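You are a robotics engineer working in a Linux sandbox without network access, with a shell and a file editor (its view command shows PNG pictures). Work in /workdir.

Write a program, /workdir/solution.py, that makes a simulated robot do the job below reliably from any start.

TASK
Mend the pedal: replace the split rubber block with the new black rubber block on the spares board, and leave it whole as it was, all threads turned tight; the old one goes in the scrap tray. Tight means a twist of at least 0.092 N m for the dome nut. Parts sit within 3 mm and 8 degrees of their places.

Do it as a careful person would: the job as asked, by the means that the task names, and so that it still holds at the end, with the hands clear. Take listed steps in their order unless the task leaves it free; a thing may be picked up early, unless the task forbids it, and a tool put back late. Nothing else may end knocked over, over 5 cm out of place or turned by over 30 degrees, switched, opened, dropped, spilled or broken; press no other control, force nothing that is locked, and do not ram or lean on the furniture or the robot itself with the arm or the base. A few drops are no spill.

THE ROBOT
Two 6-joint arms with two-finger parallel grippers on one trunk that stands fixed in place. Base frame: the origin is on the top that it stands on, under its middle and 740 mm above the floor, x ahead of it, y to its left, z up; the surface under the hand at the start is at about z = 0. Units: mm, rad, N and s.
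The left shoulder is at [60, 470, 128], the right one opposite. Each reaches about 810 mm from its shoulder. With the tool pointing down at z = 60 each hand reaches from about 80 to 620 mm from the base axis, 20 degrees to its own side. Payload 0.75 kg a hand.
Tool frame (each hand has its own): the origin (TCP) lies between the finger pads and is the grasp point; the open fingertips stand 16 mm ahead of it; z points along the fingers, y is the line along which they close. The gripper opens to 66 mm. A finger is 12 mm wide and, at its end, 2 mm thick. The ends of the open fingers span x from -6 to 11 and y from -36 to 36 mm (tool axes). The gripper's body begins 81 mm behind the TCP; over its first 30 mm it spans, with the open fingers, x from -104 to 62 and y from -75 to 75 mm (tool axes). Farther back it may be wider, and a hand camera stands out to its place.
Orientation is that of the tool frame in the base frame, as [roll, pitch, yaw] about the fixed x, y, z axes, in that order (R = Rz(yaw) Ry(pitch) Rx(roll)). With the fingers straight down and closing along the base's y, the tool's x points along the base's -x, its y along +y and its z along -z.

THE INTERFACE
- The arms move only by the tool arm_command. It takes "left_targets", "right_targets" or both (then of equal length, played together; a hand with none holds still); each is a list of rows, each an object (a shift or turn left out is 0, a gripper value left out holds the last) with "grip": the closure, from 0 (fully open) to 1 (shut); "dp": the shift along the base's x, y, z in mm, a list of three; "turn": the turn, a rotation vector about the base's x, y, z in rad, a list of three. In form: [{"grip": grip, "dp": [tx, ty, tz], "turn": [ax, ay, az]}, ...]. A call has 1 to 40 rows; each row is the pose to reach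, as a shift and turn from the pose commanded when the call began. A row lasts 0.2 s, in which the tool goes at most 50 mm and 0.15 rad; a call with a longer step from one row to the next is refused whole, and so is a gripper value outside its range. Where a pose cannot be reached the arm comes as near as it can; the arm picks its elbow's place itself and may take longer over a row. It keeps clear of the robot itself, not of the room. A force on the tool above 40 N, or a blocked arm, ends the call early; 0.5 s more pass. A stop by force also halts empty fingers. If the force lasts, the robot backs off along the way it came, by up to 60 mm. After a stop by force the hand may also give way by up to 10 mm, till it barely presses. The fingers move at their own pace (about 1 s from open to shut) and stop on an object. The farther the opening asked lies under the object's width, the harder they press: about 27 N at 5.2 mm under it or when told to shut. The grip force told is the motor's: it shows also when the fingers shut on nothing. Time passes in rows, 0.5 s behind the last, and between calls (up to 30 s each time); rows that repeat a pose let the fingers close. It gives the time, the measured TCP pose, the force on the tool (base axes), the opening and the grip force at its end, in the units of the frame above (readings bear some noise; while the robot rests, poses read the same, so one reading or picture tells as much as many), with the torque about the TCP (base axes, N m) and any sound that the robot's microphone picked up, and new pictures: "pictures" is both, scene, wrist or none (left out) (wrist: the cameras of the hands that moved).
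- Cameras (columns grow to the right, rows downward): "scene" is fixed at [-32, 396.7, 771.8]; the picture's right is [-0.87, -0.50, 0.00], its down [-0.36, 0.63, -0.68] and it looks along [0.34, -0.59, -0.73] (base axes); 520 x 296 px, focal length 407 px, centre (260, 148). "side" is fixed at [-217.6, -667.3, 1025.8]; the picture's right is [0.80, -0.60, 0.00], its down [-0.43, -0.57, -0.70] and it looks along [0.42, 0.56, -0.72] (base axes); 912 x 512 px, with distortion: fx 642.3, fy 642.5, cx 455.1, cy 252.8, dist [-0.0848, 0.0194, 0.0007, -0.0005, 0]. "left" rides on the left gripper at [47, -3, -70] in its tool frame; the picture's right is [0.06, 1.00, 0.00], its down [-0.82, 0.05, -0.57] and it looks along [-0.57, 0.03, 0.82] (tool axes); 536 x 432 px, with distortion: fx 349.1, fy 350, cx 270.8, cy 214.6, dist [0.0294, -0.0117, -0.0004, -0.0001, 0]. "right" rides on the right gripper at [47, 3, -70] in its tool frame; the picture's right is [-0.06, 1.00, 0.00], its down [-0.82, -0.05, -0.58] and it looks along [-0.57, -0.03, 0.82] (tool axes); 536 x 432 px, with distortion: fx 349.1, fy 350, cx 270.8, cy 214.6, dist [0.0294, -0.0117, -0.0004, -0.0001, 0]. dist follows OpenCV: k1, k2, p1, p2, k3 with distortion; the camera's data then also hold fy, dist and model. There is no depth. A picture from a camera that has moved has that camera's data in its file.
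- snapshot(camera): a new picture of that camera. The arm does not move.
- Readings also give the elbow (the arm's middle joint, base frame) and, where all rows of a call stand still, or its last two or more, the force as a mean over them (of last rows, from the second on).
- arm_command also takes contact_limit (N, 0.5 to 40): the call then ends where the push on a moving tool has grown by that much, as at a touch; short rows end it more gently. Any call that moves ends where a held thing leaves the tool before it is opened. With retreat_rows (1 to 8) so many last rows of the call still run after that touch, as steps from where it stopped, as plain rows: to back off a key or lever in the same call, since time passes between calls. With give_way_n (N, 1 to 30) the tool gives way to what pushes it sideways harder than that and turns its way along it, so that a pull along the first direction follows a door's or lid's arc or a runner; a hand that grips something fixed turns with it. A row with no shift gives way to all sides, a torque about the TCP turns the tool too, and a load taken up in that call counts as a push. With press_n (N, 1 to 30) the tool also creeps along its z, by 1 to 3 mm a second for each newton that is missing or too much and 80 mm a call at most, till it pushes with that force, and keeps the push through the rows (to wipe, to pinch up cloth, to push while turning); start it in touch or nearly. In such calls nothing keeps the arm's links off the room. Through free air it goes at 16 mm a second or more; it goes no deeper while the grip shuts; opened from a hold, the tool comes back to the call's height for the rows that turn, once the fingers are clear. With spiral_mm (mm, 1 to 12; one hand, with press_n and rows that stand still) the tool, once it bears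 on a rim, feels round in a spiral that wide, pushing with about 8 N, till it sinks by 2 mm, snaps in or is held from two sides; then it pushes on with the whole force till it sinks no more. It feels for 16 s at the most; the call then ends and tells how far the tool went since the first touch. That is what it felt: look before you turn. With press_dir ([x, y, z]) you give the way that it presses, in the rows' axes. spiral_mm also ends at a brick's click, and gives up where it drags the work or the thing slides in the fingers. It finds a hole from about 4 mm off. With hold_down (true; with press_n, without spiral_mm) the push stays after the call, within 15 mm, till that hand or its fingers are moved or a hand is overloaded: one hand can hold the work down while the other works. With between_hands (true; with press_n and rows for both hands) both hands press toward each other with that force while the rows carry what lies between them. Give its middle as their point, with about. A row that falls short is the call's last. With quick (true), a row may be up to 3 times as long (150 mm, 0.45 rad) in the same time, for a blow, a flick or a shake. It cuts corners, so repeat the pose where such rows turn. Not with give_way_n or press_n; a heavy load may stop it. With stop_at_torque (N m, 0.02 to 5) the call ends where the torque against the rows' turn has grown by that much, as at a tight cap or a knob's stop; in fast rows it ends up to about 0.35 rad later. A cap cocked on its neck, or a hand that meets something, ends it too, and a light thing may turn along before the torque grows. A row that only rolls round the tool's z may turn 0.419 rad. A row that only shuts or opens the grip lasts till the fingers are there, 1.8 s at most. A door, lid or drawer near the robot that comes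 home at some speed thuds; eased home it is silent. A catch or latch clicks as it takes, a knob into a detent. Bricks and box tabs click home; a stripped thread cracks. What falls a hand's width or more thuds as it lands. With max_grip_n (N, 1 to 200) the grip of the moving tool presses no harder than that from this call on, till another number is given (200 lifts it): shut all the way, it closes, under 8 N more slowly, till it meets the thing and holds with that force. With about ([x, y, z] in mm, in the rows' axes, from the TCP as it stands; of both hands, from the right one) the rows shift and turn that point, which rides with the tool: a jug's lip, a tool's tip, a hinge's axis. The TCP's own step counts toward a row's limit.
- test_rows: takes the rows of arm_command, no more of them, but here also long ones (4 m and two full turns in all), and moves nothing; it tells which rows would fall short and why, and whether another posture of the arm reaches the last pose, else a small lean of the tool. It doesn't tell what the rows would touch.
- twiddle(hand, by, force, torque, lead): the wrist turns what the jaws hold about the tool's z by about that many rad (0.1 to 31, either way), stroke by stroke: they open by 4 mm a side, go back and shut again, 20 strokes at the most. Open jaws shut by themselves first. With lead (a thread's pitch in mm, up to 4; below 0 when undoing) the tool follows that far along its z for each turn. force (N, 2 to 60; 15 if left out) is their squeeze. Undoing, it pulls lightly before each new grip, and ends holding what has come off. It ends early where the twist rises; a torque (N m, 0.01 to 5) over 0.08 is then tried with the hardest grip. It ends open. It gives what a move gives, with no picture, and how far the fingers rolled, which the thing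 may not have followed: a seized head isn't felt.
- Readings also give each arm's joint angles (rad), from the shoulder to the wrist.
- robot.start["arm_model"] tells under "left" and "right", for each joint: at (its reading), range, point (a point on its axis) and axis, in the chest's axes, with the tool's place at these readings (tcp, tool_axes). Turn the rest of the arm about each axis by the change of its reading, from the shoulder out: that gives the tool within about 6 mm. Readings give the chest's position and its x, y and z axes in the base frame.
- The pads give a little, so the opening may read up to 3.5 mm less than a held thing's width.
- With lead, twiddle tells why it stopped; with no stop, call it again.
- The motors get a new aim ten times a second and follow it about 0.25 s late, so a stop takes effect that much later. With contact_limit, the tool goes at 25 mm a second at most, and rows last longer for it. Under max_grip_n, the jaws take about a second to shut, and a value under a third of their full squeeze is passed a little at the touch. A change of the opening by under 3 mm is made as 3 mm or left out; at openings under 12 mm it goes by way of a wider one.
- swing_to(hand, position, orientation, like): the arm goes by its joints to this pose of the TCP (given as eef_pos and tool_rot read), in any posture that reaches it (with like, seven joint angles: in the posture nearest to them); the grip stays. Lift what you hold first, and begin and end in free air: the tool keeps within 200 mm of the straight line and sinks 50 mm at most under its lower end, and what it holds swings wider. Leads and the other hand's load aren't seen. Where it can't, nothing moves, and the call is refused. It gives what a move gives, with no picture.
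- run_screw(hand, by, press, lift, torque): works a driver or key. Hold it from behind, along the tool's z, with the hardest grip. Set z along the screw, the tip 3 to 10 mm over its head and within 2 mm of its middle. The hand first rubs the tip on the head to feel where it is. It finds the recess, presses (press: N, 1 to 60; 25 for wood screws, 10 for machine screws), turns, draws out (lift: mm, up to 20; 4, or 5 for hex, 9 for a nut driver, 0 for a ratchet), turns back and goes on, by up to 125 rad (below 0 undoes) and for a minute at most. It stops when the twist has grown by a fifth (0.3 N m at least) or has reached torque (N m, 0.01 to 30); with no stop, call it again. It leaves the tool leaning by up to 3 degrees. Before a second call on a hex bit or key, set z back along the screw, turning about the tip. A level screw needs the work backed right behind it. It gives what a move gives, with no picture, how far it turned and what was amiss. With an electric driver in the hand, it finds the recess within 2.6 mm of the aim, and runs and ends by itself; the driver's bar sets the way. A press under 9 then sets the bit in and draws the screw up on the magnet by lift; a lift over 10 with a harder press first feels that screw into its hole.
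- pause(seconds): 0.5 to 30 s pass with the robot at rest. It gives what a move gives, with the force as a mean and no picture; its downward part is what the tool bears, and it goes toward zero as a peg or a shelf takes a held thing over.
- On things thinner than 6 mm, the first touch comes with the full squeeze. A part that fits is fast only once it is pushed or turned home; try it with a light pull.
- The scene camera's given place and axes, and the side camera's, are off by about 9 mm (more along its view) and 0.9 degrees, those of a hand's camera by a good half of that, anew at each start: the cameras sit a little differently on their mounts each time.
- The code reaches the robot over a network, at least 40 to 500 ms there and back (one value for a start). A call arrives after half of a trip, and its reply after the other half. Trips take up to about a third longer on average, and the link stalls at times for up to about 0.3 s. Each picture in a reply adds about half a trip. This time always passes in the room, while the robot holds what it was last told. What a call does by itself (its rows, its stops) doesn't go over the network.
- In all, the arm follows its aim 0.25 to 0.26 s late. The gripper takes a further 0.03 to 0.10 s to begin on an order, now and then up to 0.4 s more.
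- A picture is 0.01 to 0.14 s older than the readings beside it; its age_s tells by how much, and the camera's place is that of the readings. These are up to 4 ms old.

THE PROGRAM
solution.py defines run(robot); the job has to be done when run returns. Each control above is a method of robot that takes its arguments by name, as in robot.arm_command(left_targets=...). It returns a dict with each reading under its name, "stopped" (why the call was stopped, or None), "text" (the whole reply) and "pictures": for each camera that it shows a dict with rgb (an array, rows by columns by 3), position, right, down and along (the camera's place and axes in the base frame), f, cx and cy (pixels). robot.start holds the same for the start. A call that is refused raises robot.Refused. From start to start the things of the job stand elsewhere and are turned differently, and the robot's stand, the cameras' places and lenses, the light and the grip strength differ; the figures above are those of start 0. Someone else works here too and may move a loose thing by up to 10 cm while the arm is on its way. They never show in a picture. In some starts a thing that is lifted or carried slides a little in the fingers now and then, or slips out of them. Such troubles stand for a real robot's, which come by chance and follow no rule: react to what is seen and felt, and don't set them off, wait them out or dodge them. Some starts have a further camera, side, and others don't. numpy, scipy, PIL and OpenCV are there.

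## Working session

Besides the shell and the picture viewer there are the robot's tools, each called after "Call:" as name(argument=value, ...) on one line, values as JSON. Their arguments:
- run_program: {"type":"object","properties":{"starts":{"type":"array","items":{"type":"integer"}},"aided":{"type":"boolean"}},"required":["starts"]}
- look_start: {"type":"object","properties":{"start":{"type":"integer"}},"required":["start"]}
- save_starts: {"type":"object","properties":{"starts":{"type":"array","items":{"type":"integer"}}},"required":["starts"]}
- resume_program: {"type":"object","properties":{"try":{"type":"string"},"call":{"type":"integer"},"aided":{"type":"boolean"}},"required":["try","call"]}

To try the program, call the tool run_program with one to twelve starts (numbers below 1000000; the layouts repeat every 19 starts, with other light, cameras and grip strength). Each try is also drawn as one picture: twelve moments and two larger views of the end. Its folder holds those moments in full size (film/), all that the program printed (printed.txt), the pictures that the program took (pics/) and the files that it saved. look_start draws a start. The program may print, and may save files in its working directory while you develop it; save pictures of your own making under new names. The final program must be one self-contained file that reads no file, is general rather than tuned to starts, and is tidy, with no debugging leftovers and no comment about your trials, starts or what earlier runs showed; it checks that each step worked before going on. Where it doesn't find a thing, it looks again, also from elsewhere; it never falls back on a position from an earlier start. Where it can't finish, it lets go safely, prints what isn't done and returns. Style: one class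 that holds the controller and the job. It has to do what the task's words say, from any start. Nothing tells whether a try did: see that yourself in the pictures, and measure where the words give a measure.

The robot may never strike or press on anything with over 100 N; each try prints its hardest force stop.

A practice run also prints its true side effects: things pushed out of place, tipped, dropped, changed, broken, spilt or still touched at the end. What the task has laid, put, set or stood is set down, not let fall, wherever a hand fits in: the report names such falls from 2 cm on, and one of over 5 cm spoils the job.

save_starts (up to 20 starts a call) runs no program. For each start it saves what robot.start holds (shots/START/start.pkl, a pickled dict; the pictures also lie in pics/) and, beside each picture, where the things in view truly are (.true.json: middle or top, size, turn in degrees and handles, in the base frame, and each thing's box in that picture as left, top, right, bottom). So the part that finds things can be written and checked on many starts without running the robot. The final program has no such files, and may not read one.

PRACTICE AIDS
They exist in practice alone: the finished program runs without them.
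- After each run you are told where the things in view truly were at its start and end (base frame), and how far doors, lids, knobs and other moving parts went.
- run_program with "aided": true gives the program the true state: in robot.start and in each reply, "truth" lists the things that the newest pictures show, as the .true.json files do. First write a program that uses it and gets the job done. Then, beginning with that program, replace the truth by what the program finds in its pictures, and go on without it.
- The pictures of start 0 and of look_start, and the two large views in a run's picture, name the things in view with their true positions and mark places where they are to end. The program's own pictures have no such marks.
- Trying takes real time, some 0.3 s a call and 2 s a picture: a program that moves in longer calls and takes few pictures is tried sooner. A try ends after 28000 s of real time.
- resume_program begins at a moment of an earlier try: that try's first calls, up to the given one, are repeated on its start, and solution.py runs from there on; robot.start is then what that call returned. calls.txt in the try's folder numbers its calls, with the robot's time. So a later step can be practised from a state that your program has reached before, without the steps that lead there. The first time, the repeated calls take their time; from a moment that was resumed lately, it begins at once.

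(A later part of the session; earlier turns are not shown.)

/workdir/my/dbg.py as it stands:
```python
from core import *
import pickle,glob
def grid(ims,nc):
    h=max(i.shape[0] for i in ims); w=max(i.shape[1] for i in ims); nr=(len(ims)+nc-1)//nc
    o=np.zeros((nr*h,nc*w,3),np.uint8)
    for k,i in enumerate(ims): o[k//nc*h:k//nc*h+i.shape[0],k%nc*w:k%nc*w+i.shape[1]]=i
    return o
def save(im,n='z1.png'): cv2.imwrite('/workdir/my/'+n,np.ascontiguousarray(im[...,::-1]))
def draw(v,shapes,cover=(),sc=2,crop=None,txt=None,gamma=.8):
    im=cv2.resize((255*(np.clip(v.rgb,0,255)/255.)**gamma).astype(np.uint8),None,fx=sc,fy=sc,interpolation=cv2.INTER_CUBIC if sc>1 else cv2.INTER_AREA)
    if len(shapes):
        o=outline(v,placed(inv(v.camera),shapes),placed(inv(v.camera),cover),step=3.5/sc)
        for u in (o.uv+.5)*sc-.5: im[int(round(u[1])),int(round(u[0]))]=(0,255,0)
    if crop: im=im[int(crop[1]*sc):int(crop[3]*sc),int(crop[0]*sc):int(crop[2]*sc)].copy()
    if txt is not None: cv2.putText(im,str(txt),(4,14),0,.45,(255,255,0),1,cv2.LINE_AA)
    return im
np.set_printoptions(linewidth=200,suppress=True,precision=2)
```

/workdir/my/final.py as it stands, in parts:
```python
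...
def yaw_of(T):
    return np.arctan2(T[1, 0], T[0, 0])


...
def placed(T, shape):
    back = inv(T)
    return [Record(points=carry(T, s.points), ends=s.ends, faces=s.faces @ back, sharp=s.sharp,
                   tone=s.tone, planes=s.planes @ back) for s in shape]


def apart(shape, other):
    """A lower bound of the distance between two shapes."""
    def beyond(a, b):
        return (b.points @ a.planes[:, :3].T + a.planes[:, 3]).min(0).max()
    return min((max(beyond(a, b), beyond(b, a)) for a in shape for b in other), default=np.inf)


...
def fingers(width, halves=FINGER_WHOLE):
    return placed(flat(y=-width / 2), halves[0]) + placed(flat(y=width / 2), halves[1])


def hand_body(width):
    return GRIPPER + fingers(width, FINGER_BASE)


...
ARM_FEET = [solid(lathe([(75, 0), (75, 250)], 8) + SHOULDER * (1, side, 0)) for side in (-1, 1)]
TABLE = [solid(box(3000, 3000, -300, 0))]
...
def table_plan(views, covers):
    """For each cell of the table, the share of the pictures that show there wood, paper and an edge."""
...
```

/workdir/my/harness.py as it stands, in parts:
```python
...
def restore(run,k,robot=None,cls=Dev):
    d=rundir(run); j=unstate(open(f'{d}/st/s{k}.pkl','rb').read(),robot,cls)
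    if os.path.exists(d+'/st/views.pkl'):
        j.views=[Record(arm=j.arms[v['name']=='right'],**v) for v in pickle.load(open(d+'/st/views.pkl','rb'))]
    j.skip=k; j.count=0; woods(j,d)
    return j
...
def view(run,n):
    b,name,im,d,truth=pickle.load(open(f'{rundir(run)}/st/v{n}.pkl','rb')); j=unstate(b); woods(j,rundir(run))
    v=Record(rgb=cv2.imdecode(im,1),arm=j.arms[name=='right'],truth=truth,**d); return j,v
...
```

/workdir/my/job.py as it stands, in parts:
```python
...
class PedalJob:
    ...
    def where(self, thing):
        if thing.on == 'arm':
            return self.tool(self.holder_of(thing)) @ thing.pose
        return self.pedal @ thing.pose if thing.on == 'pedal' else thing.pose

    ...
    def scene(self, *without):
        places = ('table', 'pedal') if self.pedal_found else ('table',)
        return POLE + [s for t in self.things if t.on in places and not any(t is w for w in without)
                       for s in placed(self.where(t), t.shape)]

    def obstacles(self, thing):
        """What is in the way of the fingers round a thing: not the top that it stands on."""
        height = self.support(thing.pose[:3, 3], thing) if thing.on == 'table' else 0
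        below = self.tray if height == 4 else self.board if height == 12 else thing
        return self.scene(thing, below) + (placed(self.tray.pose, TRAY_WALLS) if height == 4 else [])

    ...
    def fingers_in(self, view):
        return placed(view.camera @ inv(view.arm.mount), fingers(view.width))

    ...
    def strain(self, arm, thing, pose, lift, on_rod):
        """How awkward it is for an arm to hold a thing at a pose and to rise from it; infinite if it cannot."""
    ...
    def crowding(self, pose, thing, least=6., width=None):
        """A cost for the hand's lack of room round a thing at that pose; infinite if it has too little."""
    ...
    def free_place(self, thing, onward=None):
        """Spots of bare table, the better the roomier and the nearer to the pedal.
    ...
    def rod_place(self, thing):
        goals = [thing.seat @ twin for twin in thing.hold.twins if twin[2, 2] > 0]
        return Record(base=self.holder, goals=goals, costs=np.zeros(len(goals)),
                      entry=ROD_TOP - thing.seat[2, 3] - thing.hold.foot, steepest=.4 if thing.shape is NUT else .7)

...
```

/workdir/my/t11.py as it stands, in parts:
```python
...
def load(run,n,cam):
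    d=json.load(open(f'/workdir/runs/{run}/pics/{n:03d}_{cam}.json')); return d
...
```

```bash
cd /workdir; cat my/harness.py; cat my/dev_stub.py; echo ------; cut -c1-200 runs/061_start5016/log.txt | tail -70; ls runs/061_start5016 runs/061_start5016/st | head -80
```

```text
import pickle,time,os,traceback,copy
from dbg import *
class Logged:
    """records calls"""
    def __init__(s,r): s.r=r; s.start=r.start; s.Refused=r.Refused; s.n=0; s.f=open('log.txt','w'); s.truth=None
    def __getattr__(s,name):
        def call(**k):
            s.n+=1
            try: o=getattr(s.r,name)(**k)
            except s.Refused as e:
                s.note(f'#{s.n} {name} REFUSED',e); raise
            if name=='snapshot': s.truth=o.get('truth')
            h=k.get('hand') or ('left' if 'left_targets' in k else 'right' if 'right_targets' in k else None)
            if h and h+'_width' in o:
                keep=[l for l in o['text'].split('\n') if not l.startswith(('left_','right_','chest','t:','stops so far','left joints','right joints'))]
                ex={a:b for a,b in k.items() if not a.endswith('_targets') and name!='swing_to'}
                s.f.write(f"#{s.n} {name[:3]} {h[0]} r{len(k.get(h+'_targets',[]))} {ex or ''} t {o['t']} p {o[h+'_eef_pos']} F {o[h+'_wrist_force']} Tz {o[h+'_wrist_torque'][2]} w {o[h+'_width']} g {o[h+'_gripper_force']} q6 {o[h+'_joint angles'][6]} {'!! '+' / '.join(keep) if keep else ''}\n")
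            else: s.f.write(f"#{s.n} {name} {k if name!='test_rows' else o['text']}\n")
            s.f.flush(); return o
        return call
    def note(s,*a): print(*a,file=s.f); s.f.flush()
from job import *
NAMES={'holder':'pedal holder','end plate':'pedal end plate','first dome nut':'dome nut','second dome nut':'dome nut','split block':'split rubber block','new block':'black rubber block','sound block':'black rubber block','scrap tray':'scrap tray'}
MID={'holder':67,'end plate':5.2,'first dome nut':7.7,'second dome nut':7.7,'scrap tray':15}
class Dev(PedalJob):
    skip=0
    def note(s,*a): s.robot.note('   ',*a)
    def state(s):
        d={k:v for k,v in s.__dict__.items() if k not in('robot','views','pedal_fits','reading')}
        d['reading']={k:v for k,v in s.reading.items() if k!='pictures'}; d['calls']=s.robot.n
        fits=[a.finger_fits for a in s.arms]
        for a in s.arms: a.finger_fits=[]
        b=pickle.dumps(d)
        for a,f in zip(s.arms,fits): a.finger_fits=f
        return b
    def look(s,arm):
        v=super().look(arm)
        os.makedirs('st',exist_ok=True)
        pickle.dump((s.state(),arm.name,cv2.imencode('.webp',v.rgb,[cv2.IMWRITE_WEBP_QUALITY,101])[1],{k:x for k,x in v.__dict__.items() if k not in('rgb','arm')},s.robot.truth),open(f'st/v{s.robot.n}.pkl','wb'))
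        if s.robot.truth and s.free is not None and len(s.pedal_fits)!=1 and getattr(s,'step',0)>0:
            for t in s.things:
                c=[u for u in s.robot.truth if u['name']==NAMES.get(t.name) and 'centre' in u]
                if t.on and c:
                    p=carry(s.where(t),Z*MID.get(t.name,0)); u=min(c,key=lambda u:norm(p-u['centre'])); e=np.array(u['centre'])-p
                    key=(t.name,tuple(u['centre']))
                    if t.on=='arm' or (norm(e)>9 and (len(c)>1 or not u['name'].startswith(('dome','black'))) and key not in s.__dict__.setdefault('told',set())):
                        s.note('truth' if t.on=='arm' else 'OFF',t.name,t.on,u['centre'],'yaw',u['yaw'],'tilt',u.get('tilt'),'err',e.round(1)); s.__dict__.setdefault('told',set()).add(key)
        return v
    def attempt(s,step,*things):
        k=s.step=getattr(s,'count',0); 
        if k<s.skip: s.count=k+1; return True
        os.makedirs('st',exist_ok=True)
        open(f'st/s{k}.pkl','wb').write(s.state())
        if k==1: pickle.dump([{a:b for a,b in v.__dict__.items() if a!='arm'}|{'name':v.arm.name} for v in s.views],open('st/views.pkl','wb'))
        s.robot.note('STEP',k,step.__name__,[t.name for t in things],'after call',s.robot.n,'t',s.reading['t'])
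        s.count=k+1
        if k>=getattr(s,'stop',99): raise SystemExit
        return super().attempt(step,*things)
def rundir(run): return sorted(glob.glob(f'/workdir/runs/{run}*'))[0]
def unstate(b,robot=None,cls=Dev):
    j=cls.__new__(cls); j.__dict__.update(pickle.loads(b)); j.views=[]; j.pedal_fits=[]; j.dice=np.random.default_rng(0)
    for t in j.things:
        if t.name.endswith('nut'): t.shape,t.hold,t.rests=NUT,NUT_HOLD,NUT_RESTS
        if t.name.endswith('plate'): t.shape,t.hold,t.rests=PLATE,PLATE_HOLD,PLATE_RESTS
        if t.name=='leaflet': t.shape=LEAFLET_WITH_MARGIN
        if t.name.endswith('block'): t.hold,t.rests,t.shape=BLOCK_HOLD,BLOCK_RESTS,SPLIT_BLOCK if t.shape[0].tone=='grey' else BLOCK
    if robot is not None: j.robot=Logged(robot); j.robot.n=j.calls; j.reading={**j.reading,**robot.start}
    else: j.robot=Record(note=print,n=j.calls)
    return j
def restore(run,k,robot=None,cls=Dev):
    d=rundir(run); j=unstate(open(f'{d}/st/s{k}.pkl','rb').read(),robot,cls)
    if os.path.exists(d+'/st/views.pkl'):
        j.views=[Record(arm=j.arms[v['name']=='right'],**v) for v in pickle.load(open(d+'/st/views.pkl','rb'))]
    j.skip=k; j.count=0; woods(j,d)
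    return j
WOODS={}
def woods(j,d):
    if getattr(j.arms[0],'wood',None) is None:
        if d not in WOODS:
            fs=[pickle.load(open(f,'rb')) for f in sorted(glob.glob(d+'/st/v[0-9]*.pkl'),key=lambda f:int(f.split('/v')[-1][:-4]))[:8]]
            WOODS[d]=[wood_tint([tints(Record(rgb=cv2.imdecode(f[2],1))) for f in ([f for f in fs if f[1]==a.name] or fs)]) for a in j.arms]
        for a,w in zip(j.arms,WOODS[d]): a.wood=w
def view(run,n):
    b,name,im,d,truth=pickle.load(open(f'{rundir(run)}/st/v{n}.pkl','rb')); j=unstate(b); woods(j,rundir(run))
    v=Record(rgb=cv2.imdecode(im,1),arm=j.arms[name=='right'],truth=truth,**d); return j,v
def go(j):
    try: j.run()
    except SystemExit: pass
    except Exception: j.note('CRASH',traceback.format_exc()); print(traceback.format_exc())
def restore_at(run,n,robot):
    b,name,im,d,truth=pickle.load(open(f'{rundir(run)}/st/v{n}.pkl','rb')); j=unstate(b,robot)
    d=rundir(run); j.views=[Record(arm=j.arms[v['name']=='right'],**v) for v in pickle.load(open(d+'/st/views.pkl','rb'))]
    j.skip=j.step; j.count=0
    return j,j.arms[name=='right']
class Fuzz(Dev):
    """lets chosen loads fall, to practise the recovery"""
    def take(s,arm,thing):
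        super().take(arm,thing); s.origin=s.tool(arm)[:3,3].copy()
    def follow(s,arm,path,width=None,until=None,**o):
        key=arm.load and (arm.load.name,s.step)
        if key in s.drops and not o:
            for k,q in enumerate(path):
                if norm(forward(arm.shoulder,q)[:3,3]-s.origin)>s.drops[key]:
                    del s.drops[key]
                    super().follow(arm,path[:k+1]); s.note('DROP',key,s.where(arm.load)[:3,3])
                    super().follow(arm,[s.joints(arm)],arm.load.hold.across+8); super().follow(arm,[s.joints(arm)],0)
                    raise RuntimeError('practice drop')
        return super().follow(arm,path,width,until,**o)
def resume(robot,cls=Dev):
    """finds the logged step that began at this moment"""
    t=robot.start['t']; best=[]
    for f in glob.glob('/workdir/runs/*/log.txt'):
        for l in open(f):
            if l.startswith('STEP'):
                tt=float(l.split()[-1])
                if abs(tt-t)<8:
                    run,k=f.split('/')[-2],int(l.split()[1])
                    if k and run[:3]>='031' and os.path.exists(f[:-7]+f'st/s{k}.pkl'):
                        r=pickle.load(open(f[:-7]+f'st/s{k}.pkl','rb'))['reading']
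                        best.append((abs(tt-t)+sum(norm(np.subtract(r[a+'_eef_pos'],robot.start[a+'_eef_pos'])) for a in('left','right')),run,k))
    d,run,k=min(best); j=restore(run,k,robot,cls); j.note('resumed',run,k,d)
    if j.views: pickle.dump([{a:b for a,b in v.__dict__.items() if a!='arm'} for v in j.views],open((os.makedirs('st',exist_ok=True),'st/views.pkl')[1],'wb'))
    return j
def lay_upside_down(j):
    t=j.plate; j.step=8
    arm,twin,grasp=j.best_grasp(t,j.rod_place(t)); j.pick(arm,t,grasp)
    keep=t.hold.sides; t.hold.sides=[flat(x=-27,z=9.5)@spun(X,PI),flat(x=27,z=9.5)@spun(Z,PI)@spun(X,PI)]
    try: j.hand_over(arm)
    finally: t.hold.sides=keep
    j.set_down(j.holder_of(t)); t.sure=False; t.pose=flat(*t.pose[:2,3],0,yaw_of(t.pose))
class Chance(Dev):
    """lets loads fall at random points of their way, to practise the recovery"""
    share=.5
    def travel(s,arm,goal,width=None):
        if not hasattr(s,'rng'): s.rng=np.random.default_rng(int(abs(s.reading['t']*10+s.pedal[0,3]*1000))); s.dropped={}
        if arm.load and s.dropped.get(s.step,0)<1 and s.rng.random()<s.share:
            path=s.route(arm,goal)
            if path and len(path)>5:
                k=s.rng.integers(1,max(2,int(len(path)*.8))); s.dropped[s.step]=1
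                s.follow(arm,path[:k+1]); s.note('DROP',arm.load.name,s.where(arm.load)[:3,3],'row',k,'of',len(path),'pedal frame',(inv(s.pedal)@s.where(arm.load))[:3,3])
                s.follow(arm,[s.joints(arm)],arm.load.hold.across+8); s.follow(arm,[s.joints(arm)],0)
                raise RuntimeError('practice drop')
        return super().travel(arm,goal,width)
import sys; sys.path.insert(0,'/workdir/my')
from harness import *
def run(robot):
    go(Dev(Logged(robot)))
------
#205 arm l r1  t 488.2 p [329.0, 16.4, 134.8] F [0.3, 1.2, -0.3] Tz 0.0 w 28.1 g 21.0 q6 -0.316 
#206 arm l r5  t 490.1 p [327.9, 17.2, 159.1] F [-4.4, 5.4, -4.0] Tz 0.01 w 28.1 g 20.9 q6 -0.316 
    relay
    TROUBLE there is no room for the end plate
#207 pause {'seconds': 0.5}
#208 arm l r10  t 494.6 p [328.2, 16.8, 233.4] F [1.0, -0.8, -0.8] Tz -0.02 w 28.1 g 21.0 q6 -0.323 
#209 swi l r0  t 495.8 p [328.4, 16.5, 230.9] F [0.5, -1.4, 0.7] Tz 0.01 w 28.1 g 20.9 q6 -0.323 
#210 arm r r1  t 497.1 p [284.2, -403.8, 305.6] F [-0.1, -0.4, -0.7] Tz 0.01 w 28.3 g 0.1 q6 -0.005 
#211 swi r r0  t 498.1 p [284.2, -403.8, 305.6] F [-0.4, -0.1, 1.0] Tz -0.02 w 28.3 g 0.1 q6 -0.005 
#212 arm l r26  t 504.7 p [289.6, 395.8, 297.5] F [1.7, 0.0, 2.3] Tz 0.0 w 28.1 g 20.9 q6 -0.049 
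#213 arm r r24  t 510.9 p [296.7, -60.7, 242.2] F [-3.3, -4.5, -3.6] Tz -0.01 w 65.9 g 0.0 q6 0.003 
#214 snapshot {'camera': 'right'}
    TROUBLE there is no room for the end plate
#215 pause {'seconds': 0.5}
#216 swi l r0  t 514.3 p [288.8, 396.2, 296.6] F [0.8, 0.4, 1.3] Tz -0.04 w 28.1 g 21.3 q6 -0.049 
#217 arm r r1  t 515.3 p [296.6, -60.2, 242.5] F [-1.1, -3.6, -2.3] Tz 0.02 w 65.9 g 0.1 q6 0.003 
#218 swi r r0  t 516.4 p [297.4, -60.0, 240.9] F [0.6, 0.5, 1.9] Tz 0.05 w 65.9 g 0.0 q6 0.003 
#219 arm r r5  t 518.5 p [297.3, -59.1, 240.3] F [-0.7, -2.5, -1.8] Tz -0.02 w 65.9 g 0.0 q6 -0.002 
#220 snapshot {'camera': 'right'}
    TROUBLE there is no room for the end plate
#221 pause {'seconds': 0.5}
#222 swi l r0  t 521.9 p [288.6, 396.4, 295.3] F [-0.2, 0.0, -1.4] Tz -0.01 w 28.1 g 21.3 q6 -0.049 
#223 arm r r1  t 523.0 p [297.3, -58.7, 240.4] F [-0.2, -1.6, -1.3] Tz -0.01 w 65.9 g 0.1 q6 -0.002 
#224 swi r r0  t 524.0 p [297.8, -58.7, 238.4] F [-0.4, 0.6, 0.6] Tz 0.01 w 65.9 g 0.0 q6 -0.002 
#225 arm r r5  t 526.3 p [296.6, -57.6, 239.9] F [-1.1, -3.9, -1.7] Tz 0.0 w 65.9 g 0.2 q6 0.0 
#226 snapshot {'camera': 'right'}
    TROUBLE there is no room for the end plate
#227 pause {'seconds': 0.5}
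#228 swi l r0  t 529.8 p [288.4, 396.4, 294.7] F [-0.1, 0.2, -0.1] Tz 0.06 w 28.1 g 21.3 q6 -0.049 
#229 arm r r1  t 531.0 p [296.8, -57.0, 240.4] F [-1.2, -2.0, -2.2] Tz 0.02 w 65.9 g 0.0 q6 0.0 
#230 swi r r0  t 532.1 p [297.0, -57.1, 238.6] F [0.3, -0.7, 0.8] Tz -0.03 w 65.9 g 0.0 q6 0.0 
#231 arm r r5  t 534.3 p [297.8, -55.8, 236.1] F [2.2, 3.4, 2.4] Tz 0.02 w 65.9 g 0.1 q6 0.0 
#232 snapshot {'camera': 'right'}
    TROUBLE there is no room for the end plate
#233 pause {'seconds': 0.5}
#234 swi l r0  t 537.7 p [288.2, 396.9, 293.3] F [0.9, 1.2, 0.7] Tz 0.02 w 28.1 g 20.6 q6 -0.049 
#235 arm r r1  t 538.7 p [297.8, -56.2, 235.6] F [1.8, 2.5, 2.2] Tz 0.01 w 65.9 g 0.1 q6 0.0 
#236 swi r r0  t 539.8 p [297.9, -56.1, 233.9] F [0.4, 0.7, 0.9] Tz 0.04 w 65.9 g 0.0 q6 0.0 
#237 arm r r5  t 541.9 p [297.5, -56.8, 233.1] F [0.4, 0.1, 0.4] Tz 0.01 w 65.9 g 0.1 q6 0.0 
#238 snapshot {'camera': 'right'}
    TROUBLE there is no room for the end plate
#239 pause {'seconds': 0.5}
#240 swi l r0  t 545.4 p [287.9, 396.8, 292.1] F [0.2, -1.5, 0.7] Tz -0.02 w 28.1 g 21.3 q6 -0.049 
#241 arm r r1  t 546.4 p [297.8, -56.4, 233.6] F [1.6, 1.8, 0.3] Tz -0.02 w 65.9 g 0.1 q6 0.0 
#242 swi r r0  t 547.5 p [298.3, -56.0, 231.7] F [-0.9, -1.3, -1.1] Tz -0.01 w 65.9 g 0.0 q6 0.0 
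#243 arm r r5  t 549.7 p [297.1, -57.4, 231.9] F [-0.8, -0.5, -1.4] Tz -0.01 w 65.9 g 0.0 q6 -0.002 
#244 snapshot {'camera': 'right'}
    TROUBLE there is no room for the end plate
STEP 6 clear_off [] after call 244 t 549.7
    TROUBLE there is no room for the end plate
#245 pause {'seconds': 0.5}
#246 swi l r0  t 553.5 p [287.5, 397.0, 290.8] F [0.0, 0.9, 0.6] Tz 0.01 w 28.1 g 21.1 q6 -0.049 
#247 arm r r1  t 554.5 p [297.0, -57.1, 233.1] F [0.8, -0.1, -0.7] Tz 0.01 w 65.9 g 0.1 q6 -0.002 
#248 swi r r0  t 555.6 p [297.1, -56.8, 231.5] F [0.4, -0.4, 1.9] Tz -0.01 w 65.9 g 0.0 q6 -0.002 
    TROUBLE there is no room for the end plate
#249 pause {'seconds': 0.5}
#250 swi l r0  t 558.1 p [287.4, 397.1, 289.9] F [0.3, 0.3, 0.9] Tz 0.0 w 28.1 g 21.0 q6 -0.049 
#251 arm r r1  t 559.2 p [297.3, -57.1, 230.7] F [0.0, 0.5, 0.9] Tz -0.01 w 65.9 g 0.0 q6 -0.002 
#252 swi r r0  t 560.2 p [297.1, -57.0, 228.3] F [-0.6, 0.4, 0.9] Tz 0.02 w 65.9 g 0.1 q6 -0.002 
    TROUBLE there is no room for the end plate
#253 pause {'seconds': 0.5}
#254 swi l r0  t 562.8 p [287.2, 397.1, 289.3] F [0.1, -0.7, 0.2] Tz -0.02 w 28.1 g 20.8 q6 -0.049 
#255 arm r r1  t 563.9 p [297.3, -57.0, 227.3] F [-0.9, -1.2, 0.0] Tz -0.02 w 65.9 g 0.2 q6 -0.002 
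#256 swi r r0  t 564.9 p [297.5, -56.8, 224.9] F [-0.6, -0.8, 0.0] Tz 0.01 w 65.9 g 0.1 q6 -0.002 
#257 arm l r40 {'contact_limit': 15} t 574.1 p [284.5, 398.7, 85.0] F [1.2, -0.4, 1.2] Tz 0.04 w 28.1 g 21.0 q6 -0.051 
#258 arm l r15 {'contact_limit': 15} t 576.6 p [283.1, 399.2, 54.5] F [0.3, -1.6, 1.9] Tz 0.02 w 28.1 g 21.4 q6 -0.054 !! stopped in row 8 (left hand): the force on the tool changed by as much as was 
#259 arm l r1  t 577.7 p [282.1, 399.0, 55.4] F [-0.2, 0.1, -1.6] Tz -0.01 w 41.2 g 0.0 q6 -0.052 
#260 arm l r5  t 579.6 p [286.2, 397.7, 94.9] F [0.5, 0.0, -2.5] Tz 0.04 w 41.2 g 0.0 q6 -0.045 
#261 arm l r13  t 583.1 p [291.4, 396.0, 294.8] F [-0.5, 0.6, -2.7] Tz -0.03 w 41.2 g 0.0 q6 -0.054 
#262 arm r r24  t 588.8 p [290.7, -402.7, 303.4] F [2.5, 0.9, 2.6] Tz -0.03 w 65.9 g 0.1 q6 -0.017 
runs/061_start5016:
calls.txt
film
film.png
log.txt
pics
printed.txt
solution.py
st

runs/061_start5016/st:
s0.pkl
s1.pkl
s2.pkl
s3.pkl
s4.pkl
s5.pkl
s6.pkl
v11.pkl
v120.pkl
v125.pkl
v130.pkl
v135.pkl
v138.pkl
v15.pkl
v17.pkl
v181.pkl
v186.pkl
v19.pkl
v191.pkl
v196.pkl
v199.pkl
v204.pkl
v21.pkl
v214.pkl
v220.pkl
v226.pkl
v232.pkl
v238.pkl
v24.pkl
v244.pkl
v26.pkl
v28.pkl
v30.pkl
v32.pkl
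v34.pkl
v36.pkl
v38.pkl
v41.pkl
v43.pkl
v45.pkl
v47.pkl
v49.pkl
v5.pkl
v51.pkl
v53.pkl
v55.pkl
v58.pkl
v61.pkl
v66.pkl
v69.pkl
v7.pkl
v9.pkl
views.pkl
```

```bash
cd /workdir; cut -c1-200 runs/061_start5019/log.txt | tail -90
```

```text
#442 arm r r5  t 856.5 p [295.4, -393.3, 299.2] F [2.0, 0.4, 1.9] Tz 0.01 w 65.5 g 0.1 q6 -0.045 
#443 arm r r6  t 858.4 p [283.7, -313.1, 303.8] F [-0.8, -0.6, -2.1] Tz -0.01 w 22.1 g 0.0 q6 -0.045 
#444 snapshot {'camera': 'right'}
#445 arm r r8  t 861.0 p [230.5, -216.2, 304.9] F [-1.4, -2.2, -1.6] Tz 0.0 w 65.5 g 0.1 q6 -0.021 
#446 snapshot {'camera': 'right'}
#447 arm r r9  t 863.7 p [103.6, -186.3, 306.7] F [0.7, 2.2, 3.1] Tz -0.04 w 65.5 g 0.1 q6 -0.044 
#448 snapshot {'camera': 'right'}
#449 arm r r11  t 866.9 p [233.9, -58.5, 306.8] F [-2.6, -6.6, -4.8] Tz -0.01 w 65.5 g 0.1 q6 -0.04 
#450 snapshot {'camera': 'right'}
#451 arm r r23  t 876.8 p [290.7, -393.2, 296.0] F [1.8, 0.8, 1.5] Tz 0.04 w 65.5 g 0.0 q6 -0.045 
#452 arm l r22  t 881.9 p [285.4, 142.7, 98.4] F [-0.5, -0.3, 2.1] Tz 0.0 w 65.5 g 0.0 q6 0.492 
#453 snapshot {'camera': 'left'}
    fit second dome nut 0.0 0 0.0 [0. 0. 0. 0. 0. 0.] 1.0
    TROUBLE the second dome nut is not to be seen
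#454 pause {'seconds': 0.5}
#455 arm l r1  t 884.6 p [286.3, 143.7, 97.7] F [0.2, -0.5, -0.3] Tz 0.01 w 65.5 g 0.0 q6 0.494 
#456 arm l r17  t 888.7 p [287.2, 142.2, 231.6] F [-0.8, 0.0, -1.8] Tz -0.05 w 65.5 g 0.0 q6 0.463 
#457 swi l r0  t 889.5 p [287.3, 142.1, 231.1] F [-0.2, 0.8, 1.1] Tz -0.02 w 65.5 g 0.0 q6 0.461 
#458 arm r r1  t 890.4 p [290.2, -394.1, 294.6] F [1.1, 0.0, 0.4] Tz 0.0 w 65.5 g 0.0 q6 -0.045 
#459 swi r r0  t 891.2 p [290.1, -394.0, 294.6] F [0.2, 0.1, 1.5] Tz 0.02 w 65.5 g 0.0 q6 -0.045 
#460 arm l r10  t 894.5 p [306.2, 84.3, 233.8] F [-1.1, 2.1, -0.9] Tz -0.01 w 65.5 g 0.0 q6 -0.042 
#461 snapshot {'camera': 'left'}
#462 arm l r13  t 899.7 p [378.2, 196.2, 105.6] F [0.3, -0.3, 1.9] Tz 0.01 w 65.5 g 0.1 q6 -0.3 
#463 snapshot {'camera': 'left'}
    fit second dome nut 0.0 51 0.0 [ 0.51 -0.04  0.03 -0.03  0.26 -0.1 ] 1.0
#464 arm l r20  t 905.0 p [282.5, 405.2, 302.5] F [1.2, -1.1, 1.4] Tz -0.03 w 65.5 g 0.0 q6 -0.016 
#465 arm l r6  t 906.8 p [275.3, 326.1, 308.0] F [-1.6, 1.4, -1.4] Tz -0.03 w 22.1 g 0.1 q6 -0.002 
#466 snapshot {'camera': 'left'}
#467 arm l r7  t 909.2 p [233.7, 236.4, 309.2] F [-0.9, 1.1, -1.3] Tz 0.0 w 65.8 g 0.0 q6 -0.019 
#468 snapshot {'camera': 'left'}
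#469 arm l r9  t 912.0 p [108.1, 199.9, 308.1] F [0.9, -2.4, 0.4] Tz -0.03 w 65.8 g 0.0 q6 -0.007 
#470 snapshot {'camera': 'left'}
#471 arm l r11  t 915.2 p [247.5, 68.2, 307.3] F [-2.3, 4.7, -3.8] Tz -0.02 w 65.8 g 0.0 q6 -0.021 
#472 snapshot {'camera': 'left'}
#473 arm l r23  t 920.9 p [283.3, 404.7, 299.2] F [2.1, -0.9, 1.8] Tz -0.02 w 65.8 g 0.1 q6 -0.009 
#474 arm r r5  t 922.5 p [293.2, -393.8, 296.5] F [-0.8, -0.6, -2.8] Tz 0.02 w 65.5 g 0.1 q6 -0.045 
#475 arm r r6  t 924.4 p [283.6, -310.0, 306.0] F [-2.2, -2.4, -3.2] Tz -0.02 w 22.1 g 0.1 q6 -0.033 
#476 snapshot {'camera': 'right'}
#477 arm r r7  t 926.8 p [233.6, -217.5, 304.3] F [-1.2, -1.3, -2.3] Tz -0.02 w 65.5 g 0.1 q6 -0.045 
#478 snapshot {'camera': 'right'}
#479 arm r r9  t 929.5 p [104.1, -186.3, 307.1] F [0.3, 2.2, 0.4] Tz 0.02 w 65.5 g 0.0 q6 -0.042 
#480 snapshot {'camera': 'right'}
#481 arm r r11  t 932.7 p [231.5, -60.5, 306.7] F [-2.7, -4.2, -4.5] Tz -0.01 w 65.5 g 0.1 q6 -0.033 
#482 snapshot {'camera': 'right'}
#483 arm r r23  t 943.6 p [297.0, -392.2, 300.8] F [1.9, 1.8, 1.9] Tz -0.02 w 65.5 g 0.2 q6 -0.049 
#484 arm l r13  t 946.9 p [376.3, 375.6, 151.7] F [-0.8, 0.9, 0.5] Tz 0.02 w 65.8 g 0.1 q6 -0.204 
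#485 snapshot {'camera': 'left'}
#486 arm l r17  t 952.5 p [317.8, 134.1, 158.5] F [0.9, -0.6, 1.0] Tz 0.02 w 65.8 g 0.1 q6 -0.12 
#487 snapshot {'camera': 'left'}
    fit second dome nut 0.0 45 0.0 [-0.79  0.55 -0.25 -0.17 -0.1   0.1 ] 1.0
    TROUBLE the second dome nut is not to be seen
#488 pause {'seconds': 0.5}
#489 arm l r1  t 954.9 p [317.9, 134.4, 157.8] F [-1.0, 2.9, -0.6] Tz 0.02 w 65.8 g 0.0 q6 -0.12 
#490 arm l r10  t 957.6 p [318.1, 134.6, 230.7] F [-3.6, 3.6, -1.9] Tz 0.01 w 65.8 g 0.1 q6 -0.133 
#491 swi l r0  t 958.4 p [318.4, 134.5, 229.2] F [-0.2, -1.1, 1.2] Tz 0.03 w 65.8 g 0.0 q6 -0.133 
#492 arm r r1  t 959.3 p [296.4, -392.8, 299.4] F [1.1, -0.4, 0.5] Tz 0.01 w 65.5 g 0.0 q6 -0.049 
#493 swi r r0  t 960.1 p [296.4, -392.8, 299.3] F [0.5, -0.2, 0.7] Tz -0.06 w 65.5 g 0.0 q6 -0.049 
#494 arm l r8  t 962.9 p [308.2, 83.7, 228.6] F [-0.3, 1.5, -1.6] Tz 0.02 w 65.8 g 0.0 q6 -0.047 
#495 snapshot {'camera': 'left'}
#496 arm l r12  t 968.1 p [373.8, 202.0, 156.9] F [0.9, -1.4, 1.2] Tz 0.02 w 65.8 g 0.1 q6 -0.312 
#497 snapshot {'camera': 'left'}
    fit second dome nut 0.0 40 0.0 [ 0.14 -0.72  0.26  0.18 -0.04  0.05] 1.0
#498 arm l r18  t 972.9 p [283.5, 404.7, 298.7] F [1.9, -1.0, 2.0] Tz 0.01 w 65.8 g 0.1 q6 -0.012 
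#499 arm l r6  t 974.8 p [274.7, 328.3, 310.2] F [-2.3, 1.2, -2.1] Tz 0.0 w 22.4 g 0.1 q6 -0.01 
#500 snapshot {'camera': 'left'}
#501 arm l r8  t 977.3 p [232.2, 235.2, 306.2] F [-0.8, 1.6, -1.7] Tz -0.01 w 65.8 g 0.0 q6 -0.014 
#502 snapshot {'camera': 'left'}
#503 arm l r9  t 980.1 p [109.6, 199.6, 309.6] F [0.1, -2.5, 2.3] Tz -0.02 w 65.8 g 0.0 q6 -0.007 
#504 snapshot {'camera': 'left'}
#505 arm l r11  t 983.3 p [245.0, 68.8, 308.8] F [-2.6, 4.9, -4.4] Tz -0.04 w 65.8 g 0.0 q6 -0.014 
#506 snapshot {'camera': 'left'}
#507 arm l r23  t 988.9 p [285.4, 406.3, 297.9] F [1.5, -0.4, 2.3] Tz -0.03 w 65.8 g 0.0 q6 -0.023 
#508 arm r r5  t 990.6 p [294.7, -392.4, 297.5] F [0.4, 0.6, 0.6] Tz -0.01 w 65.5 g 0.0 q6 -0.044 
#509 arm r r6  t 992.4 p [281.4, -312.7, 303.8] F [-2.4, -2.1, -3.7] Tz 0.01 w 21.8 g 0.1 q6 -0.037 
#510 snapshot {'camera': 'right'}
#511 arm r r7  t 994.8 p [233.1, -217.2, 304.5] F [-0.6, -2.5, -2.1] Tz 0.02 w 65.5 g 0.0 q6 -0.042 
#512 snapshot {'camera': 'right'}
#513 arm r r9  t 997.6 p [103.9, -186.2, 308.6] F [-0.1, 2.9, 1.7] Tz 0.01 w 65.5 g 0.0 q6 -0.038 
#514 snapshot {'camera': 'right'}
#515 arm r r11  t 1000.8 p [233.4, -60.8, 301.5] F [-0.4, -2.1, 0.3] Tz -0.03 w 65.5 g 0.0 q6 -0.044 
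#516 snapshot {'camera': 'right'}
#517 arm r r23  t 1010.2 p [296.5, -391.5, 306.5] F [2.3, 0.7, 2.9] Tz 0.03 w 65.5 g 0.1 q6 -0.035 
#518 arm l r21  t 1015.1 p [316.6, 152.7, 103.3] F [1.6, 0.2, 0.8] Tz -0.04 w 65.8 g 0.0 q6 -0.731 
#519 snapshot {'camera': 'left'}
    fit second dome nut 0.0 36 0.0 [ 0.36 -1.24  1.01  0.55 -0.18  0.08] 1.0
#520 arm l r24  t 1022.5 p [365.3, 364.4, 110.7] F [0.2, 0.5, 1.9] Tz -0.04 w 65.8 g 0.0 q6 0.281 
#521 snapshot {'camera': 'left'}
    TROUBLE the second dome nut is not to be seen
STEP 10 clear_off [] after call 521 t 1022.5
#522 arm l r13  t 1026.4 p [283.6, 404.1, 297.4] F [-0.9, 0.6, -2.2] Tz -0.01 w 65.8 g 0.2 q6 -0.016 
```

```bash
cd /workdir/my; cat dbg.py | head -60; cat > a1.py <<'E'
from harness import *
j=restore('061_start5016',5)
for t in j.things: print(t.name,t.on,None if t.on is None else (j.where(t)[:3,3].round(), round(np.degrees(yaw_of(j.where(t))))))
plan=table_plan(j.views,[j.fingers_in(v)+j.scene(j.leaflet,j.board) for v in j.views])
ims=[np.dstack([np.uint8(np.clip(a,0,1)*255)]*3)[::-1,::-1] for a in (plan.wood,plan.edges,plan.paper,j.free/50)]
im=np.vstack([np.hstack(ims[:2]),np.hstack(ims[2:])]); im=cv2.resize(im,None,fx=3,fy=3,interpolation=cv2.INTER_NEAREST)
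cv2.imwrite('z1.png',im)
print(j.free.max())
E
python a1.py
```

```text
from core import *
import pickle,glob
def grid(ims,nc):
    h=max(i.shape[0] for i in ims); w=max(i.shape[1] for i in ims); nr=(len(ims)+nc-1)//nc
    o=np.zeros((nr*h,nc*w,3),np.uint8)
    for k,i in enumerate(ims): o[k//nc*h:k//nc*h+i.shape[0],k%nc*w:k%nc*w+i.shape[1]]=i
    return o
def save(im,n='z1.png'): cv2.imwrite('/workdir/my/'+n,np.ascontiguousarray(im[...,::-1]))
def draw(v,shapes,cover=(),sc=2,crop=None,txt=None,gamma=.8):
    im=cv2.resize((255*(np.clip(v.rgb,0,255)/255.)**gamma).astype(np.uint8),None,fx=sc,fy=sc,interpolation=cv2.INTER_CUBIC if sc>1 else cv2.INTER_AREA)
    if len(shapes):
        o=outline(v,placed(inv(v.camera),shapes),placed(inv(v.camera),cover),step=3.5/sc)
        for u in (o.uv+.5)*sc-.5: im[int(round(u[1])),int(round(u[0]))]=(0,255,0)
    if crop: im=im[int(crop[1]*sc):int(crop[3]*sc),int(crop[0]*sc):int(crop[2]*sc)].copy()
    if txt is not None: cv2.putText(im,str(txt),(4,14),0,.45,(255,255,0),1,cv2.LINE_AA)
    return im
np.set_printoptions(linewidth=200,suppress=True,precision=2)
holder pedal (array([332.,  18.,  -0.]), -75)
end plate pedal (array([331.,  17., 121.]), -75)
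first dome nut table (array([161.,   2.,  -0.]), 0)
second dome nut table (array([118.,  99.,   0.]), 117)
split block pedal (array([340., -16.,  87.]), -75)
sound block pedal (array([322.,  50.,  88.]), -75)
new block table (array([368., 124.,  33.]), 51)
scrap tray table (array([ 284., -187.,    0.]), 89)
leaflet table (array([443.,  -0.,   0.]), 3)
spares board table (array([256., 212.,   0.]), 90)
113.51318
```

View /workdir/my/z1.png

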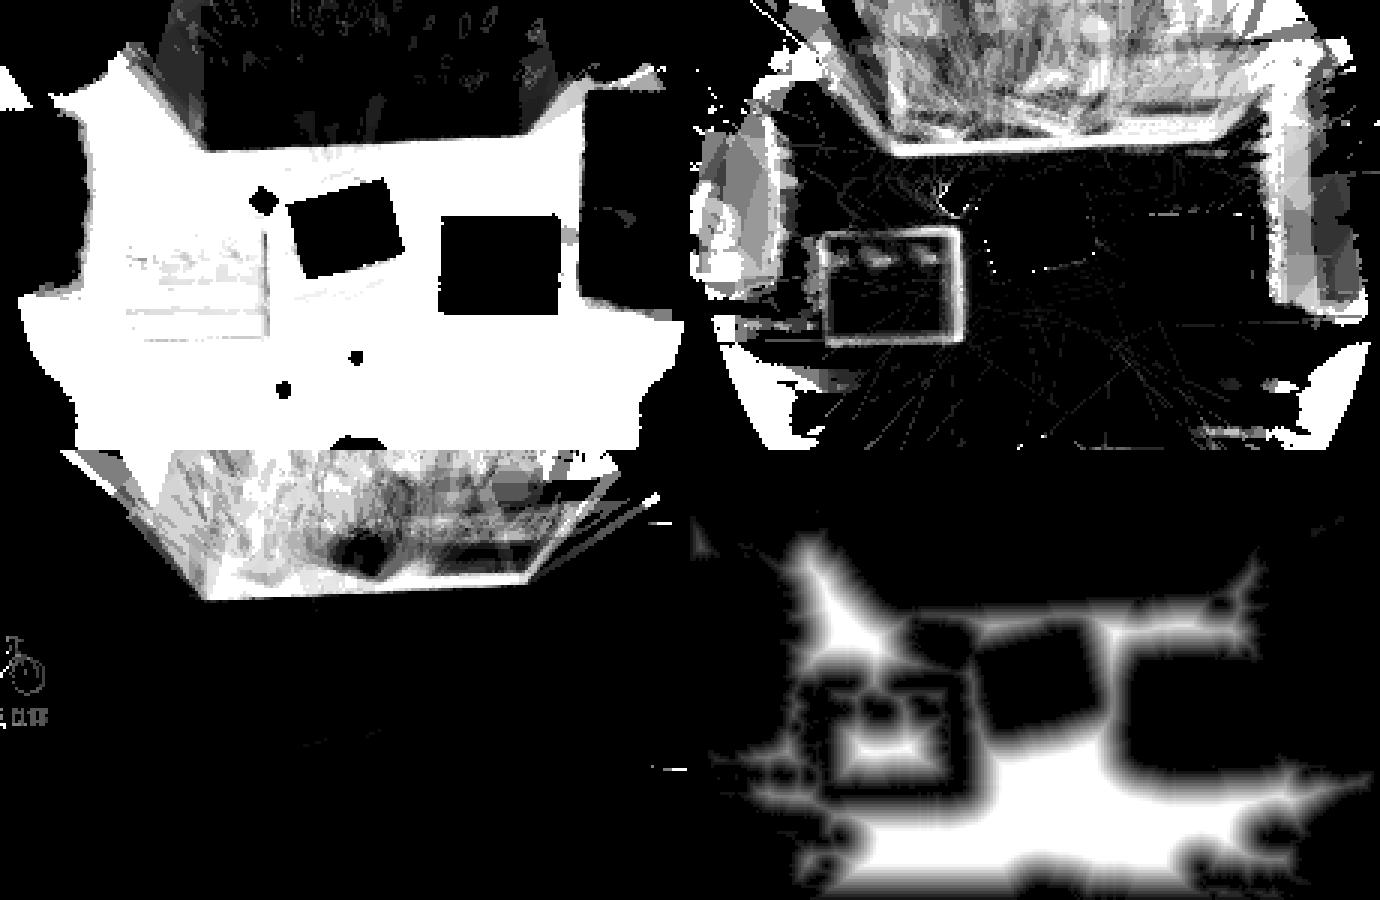

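View /workdir/runs/061_start5016/film.png

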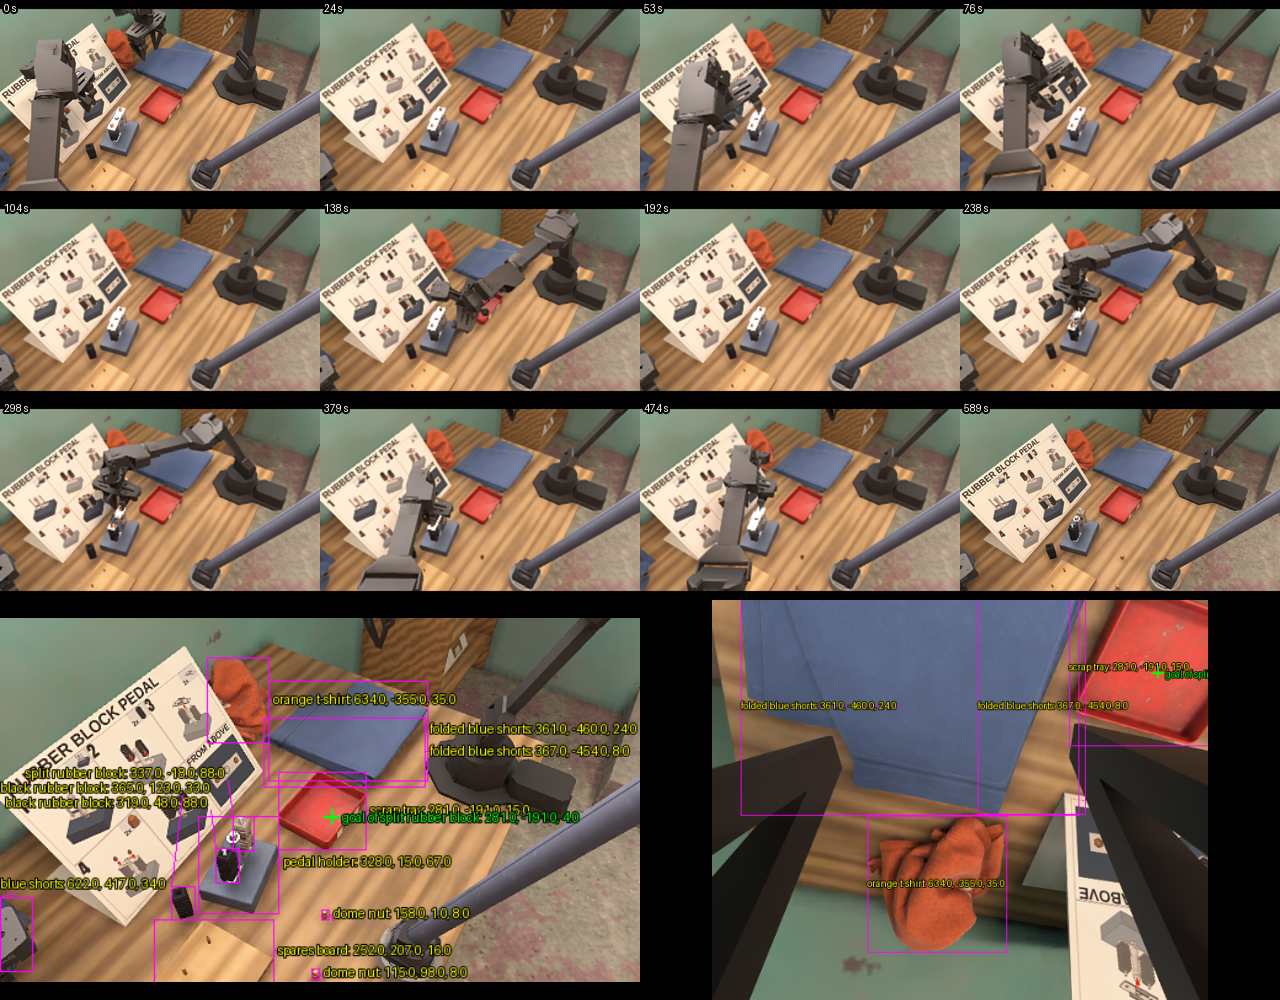

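```bash
cd /workdir/my; sed -n '/STEP 5/,/#206/p' ../runs/061_start5016/log.txt | cut -c1-170; cat > a1.py <<'E'
from harness import *
j,v=view('061_start5016',214)
arm=j.arms[0]; t=j.plate
print(arm.load.name, t.pose)
pl=j.free_place(t,j.rod_place(t))
print(len(pl.goals))
from collections import Counter
print(Counter(tuple(g[:2,3].astype(int)) for g in pl.goals))
tools=np.array(pl.goals)@inv(t.pose)
r=Counter()
for g,T in zip(pl.goals,tools):
    s=j.strain(arm,t,T,12,False); c=j.crowding(T,t,20)
    body=placed(T,hand_body(41))
    r[(s<np.inf,c<np.inf)]+=1
    if s<np.inf: print(g[:2,3],round(np.degrees(yaw_of(g))),round(s,2),c,apart(body,j.obstacles(t)+ARM_FEET+TABLE).round(1),apart(body,TABLE).round(1), apart(placed(T,fingers(41)),TABLE).round(1))
print(r)
E
python a1.py | tail -60
```

```text
STEP 5 take_off ['end plate'] after call 191 t 467.6
    grasp end plate left [ 0. -0.  0.] [ 0.   0.  19.2]
#192 arm l r20  t 474.1 p [329.8, 14.1, 192.1] F [1.7, -2.9, 2.0] Tz 0.03 w 41.2 g 0.1 q6 -0.312 
#193 arm l r1  t 475.2 p [330.2, 16.0, 185.3] F [2.3, -4.3, 2.0] Tz 0.0 w 41.2 g 0.0 q6 -0.323 
    go [-0.43  0.1   3.32 -0.02 -0.05  0.41] lag [  3. -28.   0.   1.   3.  -1.]
#194 arm l r1  t 476.3 p [329.7, 17.5, 184.8] F [-1.8, 2.5, -1.4] Tz -0.01 w 41.2 g 0.1 q6 -0.309 
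    go [ 0.07 -1.41  3.81 -0.46 -0.32 -0.51] lag [  1.  -7. -29.   2.  15.  -3.]
#195 arm l r1  t 477.4 p [329.9, 17.1, 189.9] F [-3.9, 6.3, -4.5] Tz 0.0 w 41.2 g 0.1 q6 -0.321 
    go [-0.09 -1.04 -1.28 -0.07 -0.06  0.16] lag [ -3.  -4. -22.   4.   7.   1.]
#196 snapshot {'camera': 'left'}
    pedal 0.65 391 [-0.83 -0.17  0.92 -0.13  0.15  0.14]
#197 arm l r2  t 479.3 p [328.8, 13.6, 163.1] F [4.4, -7.2, 0.9] Tz -0.03 w 41.2 g 0.0 q6 -0.311 
    go [ 0.14  2.75  1.41 -0.13 -0.16  0.03] lag [ -2. -50.  12.  -1. -13.  -4.]
#198 arm l r1  t 480.4 p [328.3, 16.1, 163.9] F [3.4, -7.1, 2.4] Tz 0.01 w 41.2 g 0.0 q6 -0.312 
    go [ 0.62  0.26  0.59  0.   -0.02  0.05] lag [  3. -50.   9.   2. -10.   1.]
#199 snapshot {'camera': 'left'}
    pedal 0.67 444 [ 0.28 -0.62 -0.36  0.01  0.01 -0.1 ]
#200 arm l r4  t 482.7 p [328.8, 16.6, 138.2] F [3.4, -7.3, 1.3] Tz 0.03 w 41.2 g 0.2 q6 -0.316 
    go [ 0.28 -0.54  0.92  0.    0.    0.07] lag [  4. -48.   1.   2.  -5.   2.]
#201 arm l r1  t 483.8 p [328.8, 17.1, 140.2] F [-2.9, 4.1, -1.4] Tz -0.03 w 41.2 g 0.0 q6 -0.312 
    go [ 0.31 -1.05 -1.09 -0.09 -0.08 -0.11] lag [  4. -16. -16.   2.   4.   2.]
#202 arm l r1  t 484.9 p [330.1, 15.0, 142.3] F [-2.3, 4.6, -1.2] Tz 0.0 w 41.2 g 0.0 q6 -0.312 
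    go [-0.99  1.02 -3.19  0.33  0.14 -0.23] lag [  2. -13.  -1.   3. -12.   6.]
#203 arm l r1  t 486.0 p [330.1, 15.0, 137.0] F [2.2, -3.0, 1.4] Tz -0.01 w 41.2 g 0.0 q6 -0.314 
    go [-1.01  1.08  2.09  0.02  0.47  0.07] lag [  2. -25.   7.  -2.  -1.   7.]
#204 snapshot {'camera': 'left'}
    pedal 0.68 499 [ 0.07  0.25 -0.   -0.1   0.02  0.04]
#205 arm l r1  t 488.2 p [329.0, 16.4, 134.8] F [0.3, 1.2, -0.3] Tz 0.0 w 28.1 g 21.0 q6 -0.316 
#206 arm l r5  t 490.1 p [327.9, 17.2, 159.1] F [-4.4, 5.4, -4.0] Tz 0.01 w 28.1 g 20.9 q6 -0.316 
[180. -60.] -135 0.0 inf 26.7 56.7 -1.3
[180. -40.] 45 0.02 inf 32.7 56.7 -1.3
[180. -40.] -135 0.0 inf 32.7 56.7 -1.3
[200. -80.] 45 0.02 inf 24.9 56.7 -1.3
[200. -80.] -135 0.01 inf 26.7 56.7 -1.3
[200. -60.] 0 0.01 inf 15.5 56.7 -1.3
[200. -60.] 45 0.02 inf 21.7 56.7 -1.3
[200. -60.] 180 0.01 inf 27.1 56.7 -1.3
[200. -60.] -135 0.0 inf 26.7 56.7 -1.3
[200. -40.] 45 0.02 inf 15.2 56.7 -1.3
[200. -40.] -135 0.0 inf 26.7 56.7 -1.3
[200. -20.] 45 0.02 inf 8.8 56.7 -1.3
[200. -20.] -135 0.0 inf 35.3 56.7 -1.3
[200.   0.] 90 0.03 inf 25.7 56.7 -1.3
[200.   0.] -90 0.0 inf 26.0 56.7 -1.3
[200.  40.] 135 0.03 inf 21.7 56.7 -1.3
[200.  40.] -45 0.0 inf 21.3 56.7 -1.3
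[220. -60.] 0 0.01 inf -1.3 56.7 -1.3
[220. -60.] 45 0.02 inf 7.6 56.7 -1.3
[220. -60.] 180 0.01 inf 26.9 56.7 -1.3
[220. -60.] -135 0.0 inf 26.7 56.7 -1.3
[220. -40.] 45 0.02 inf 1.1 56.7 -1.3
[220. -40.] -135 0.0 inf 24.0 56.7 -1.3
[220. -20.] 90 0.03 inf 21.5 56.7 -1.3
[220. -20.] -90 0.0 inf 21.7 56.7 -1.3
[220.   0.] 90 0.03 inf 21.4 56.7 -1.3
[220.   0.] -90 0.0 inf 20.1 56.7 -1.3
[220.  20.] 90 0.03 inf 16.5 56.7 -1.3
[220.  20.] -90 0.0 inf 14.8 56.7 -1.3
[220.  40.] 90 0.03 inf 12.0 56.7 -1.3
[220.  40.] -90 0.0 inf 12.0 56.7 -1.3
[240. -40.] 90 0.03 inf 13.3 56.7 -1.3
[240. -40.] -90 0.0 inf 11.5 56.7 -1.3
[380. 240.] 90 0.02 inf 6.7 56.7 -1.3
[380. 240.] -90 0.0 inf 6.5 56.7 -1.3
[380. 260.] 90 0.02 inf 5.9 56.7 -1.3
[380. 260.] -90 0.0 inf 10.7 56.7 -1.3
[400. 260.] 45 0.01 inf -2.3 56.7 -1.3
[400. 260.] -135 0.01 inf -6.9 56.7 -1.3
[400. 280.] 0 0.0 inf 16.7 56.7 -1.3
[400. 280.] 45 0.01 inf -3.0 56.7 -1.3
[400. 280.] 180 0.03 inf 23.2 56.7 -1.3
[400. 280.] -135 0.01 inf -7.7 56.7 -1.3
[400. 300.] 0 0.0 inf 21.7 56.7 -1.3
[400. 300.] 180 0.03 inf 22.3 56.7 -1.3
[420. 260.] 45 0.01 inf -20.9 56.7 -1.3
[420. 260.] -135 0.01 inf -25.6 56.7 -1.3
[420. 280.] 0 0.0 inf 3.7 56.7 -1.3
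[420. 280.] 45 0.01 inf -21.6 56.7 -1.3
[420. 280.] 180 0.03 inf 4.4 56.7 -1.3
[420. 280.] -135 0.01 inf -17.0 56.7 -1.3
[420. 300.] 0 0.0 inf 17.3 56.7 -1.3
[420. 300.] 180 0.03 inf 10.8 56.7 -1.3
[440. 300.] 0 0.0 inf -1.5 56.7 -1.3
[440. 300.] 180 0.03 inf -6.0 56.7 -1.3
[460. 300.] 45 0.01 inf -3.4 56.7 -1.3
[460. 300.] -135 0.02 inf 0.8 56.7 -1.3
[460. 320.] 0 0.0 inf 13.4 56.7 -1.3
[460. 320.] 180 0.03 inf 13.1 56.7 -1.3
Counter({(np.True_, False): 197, (False, False): 31})
```

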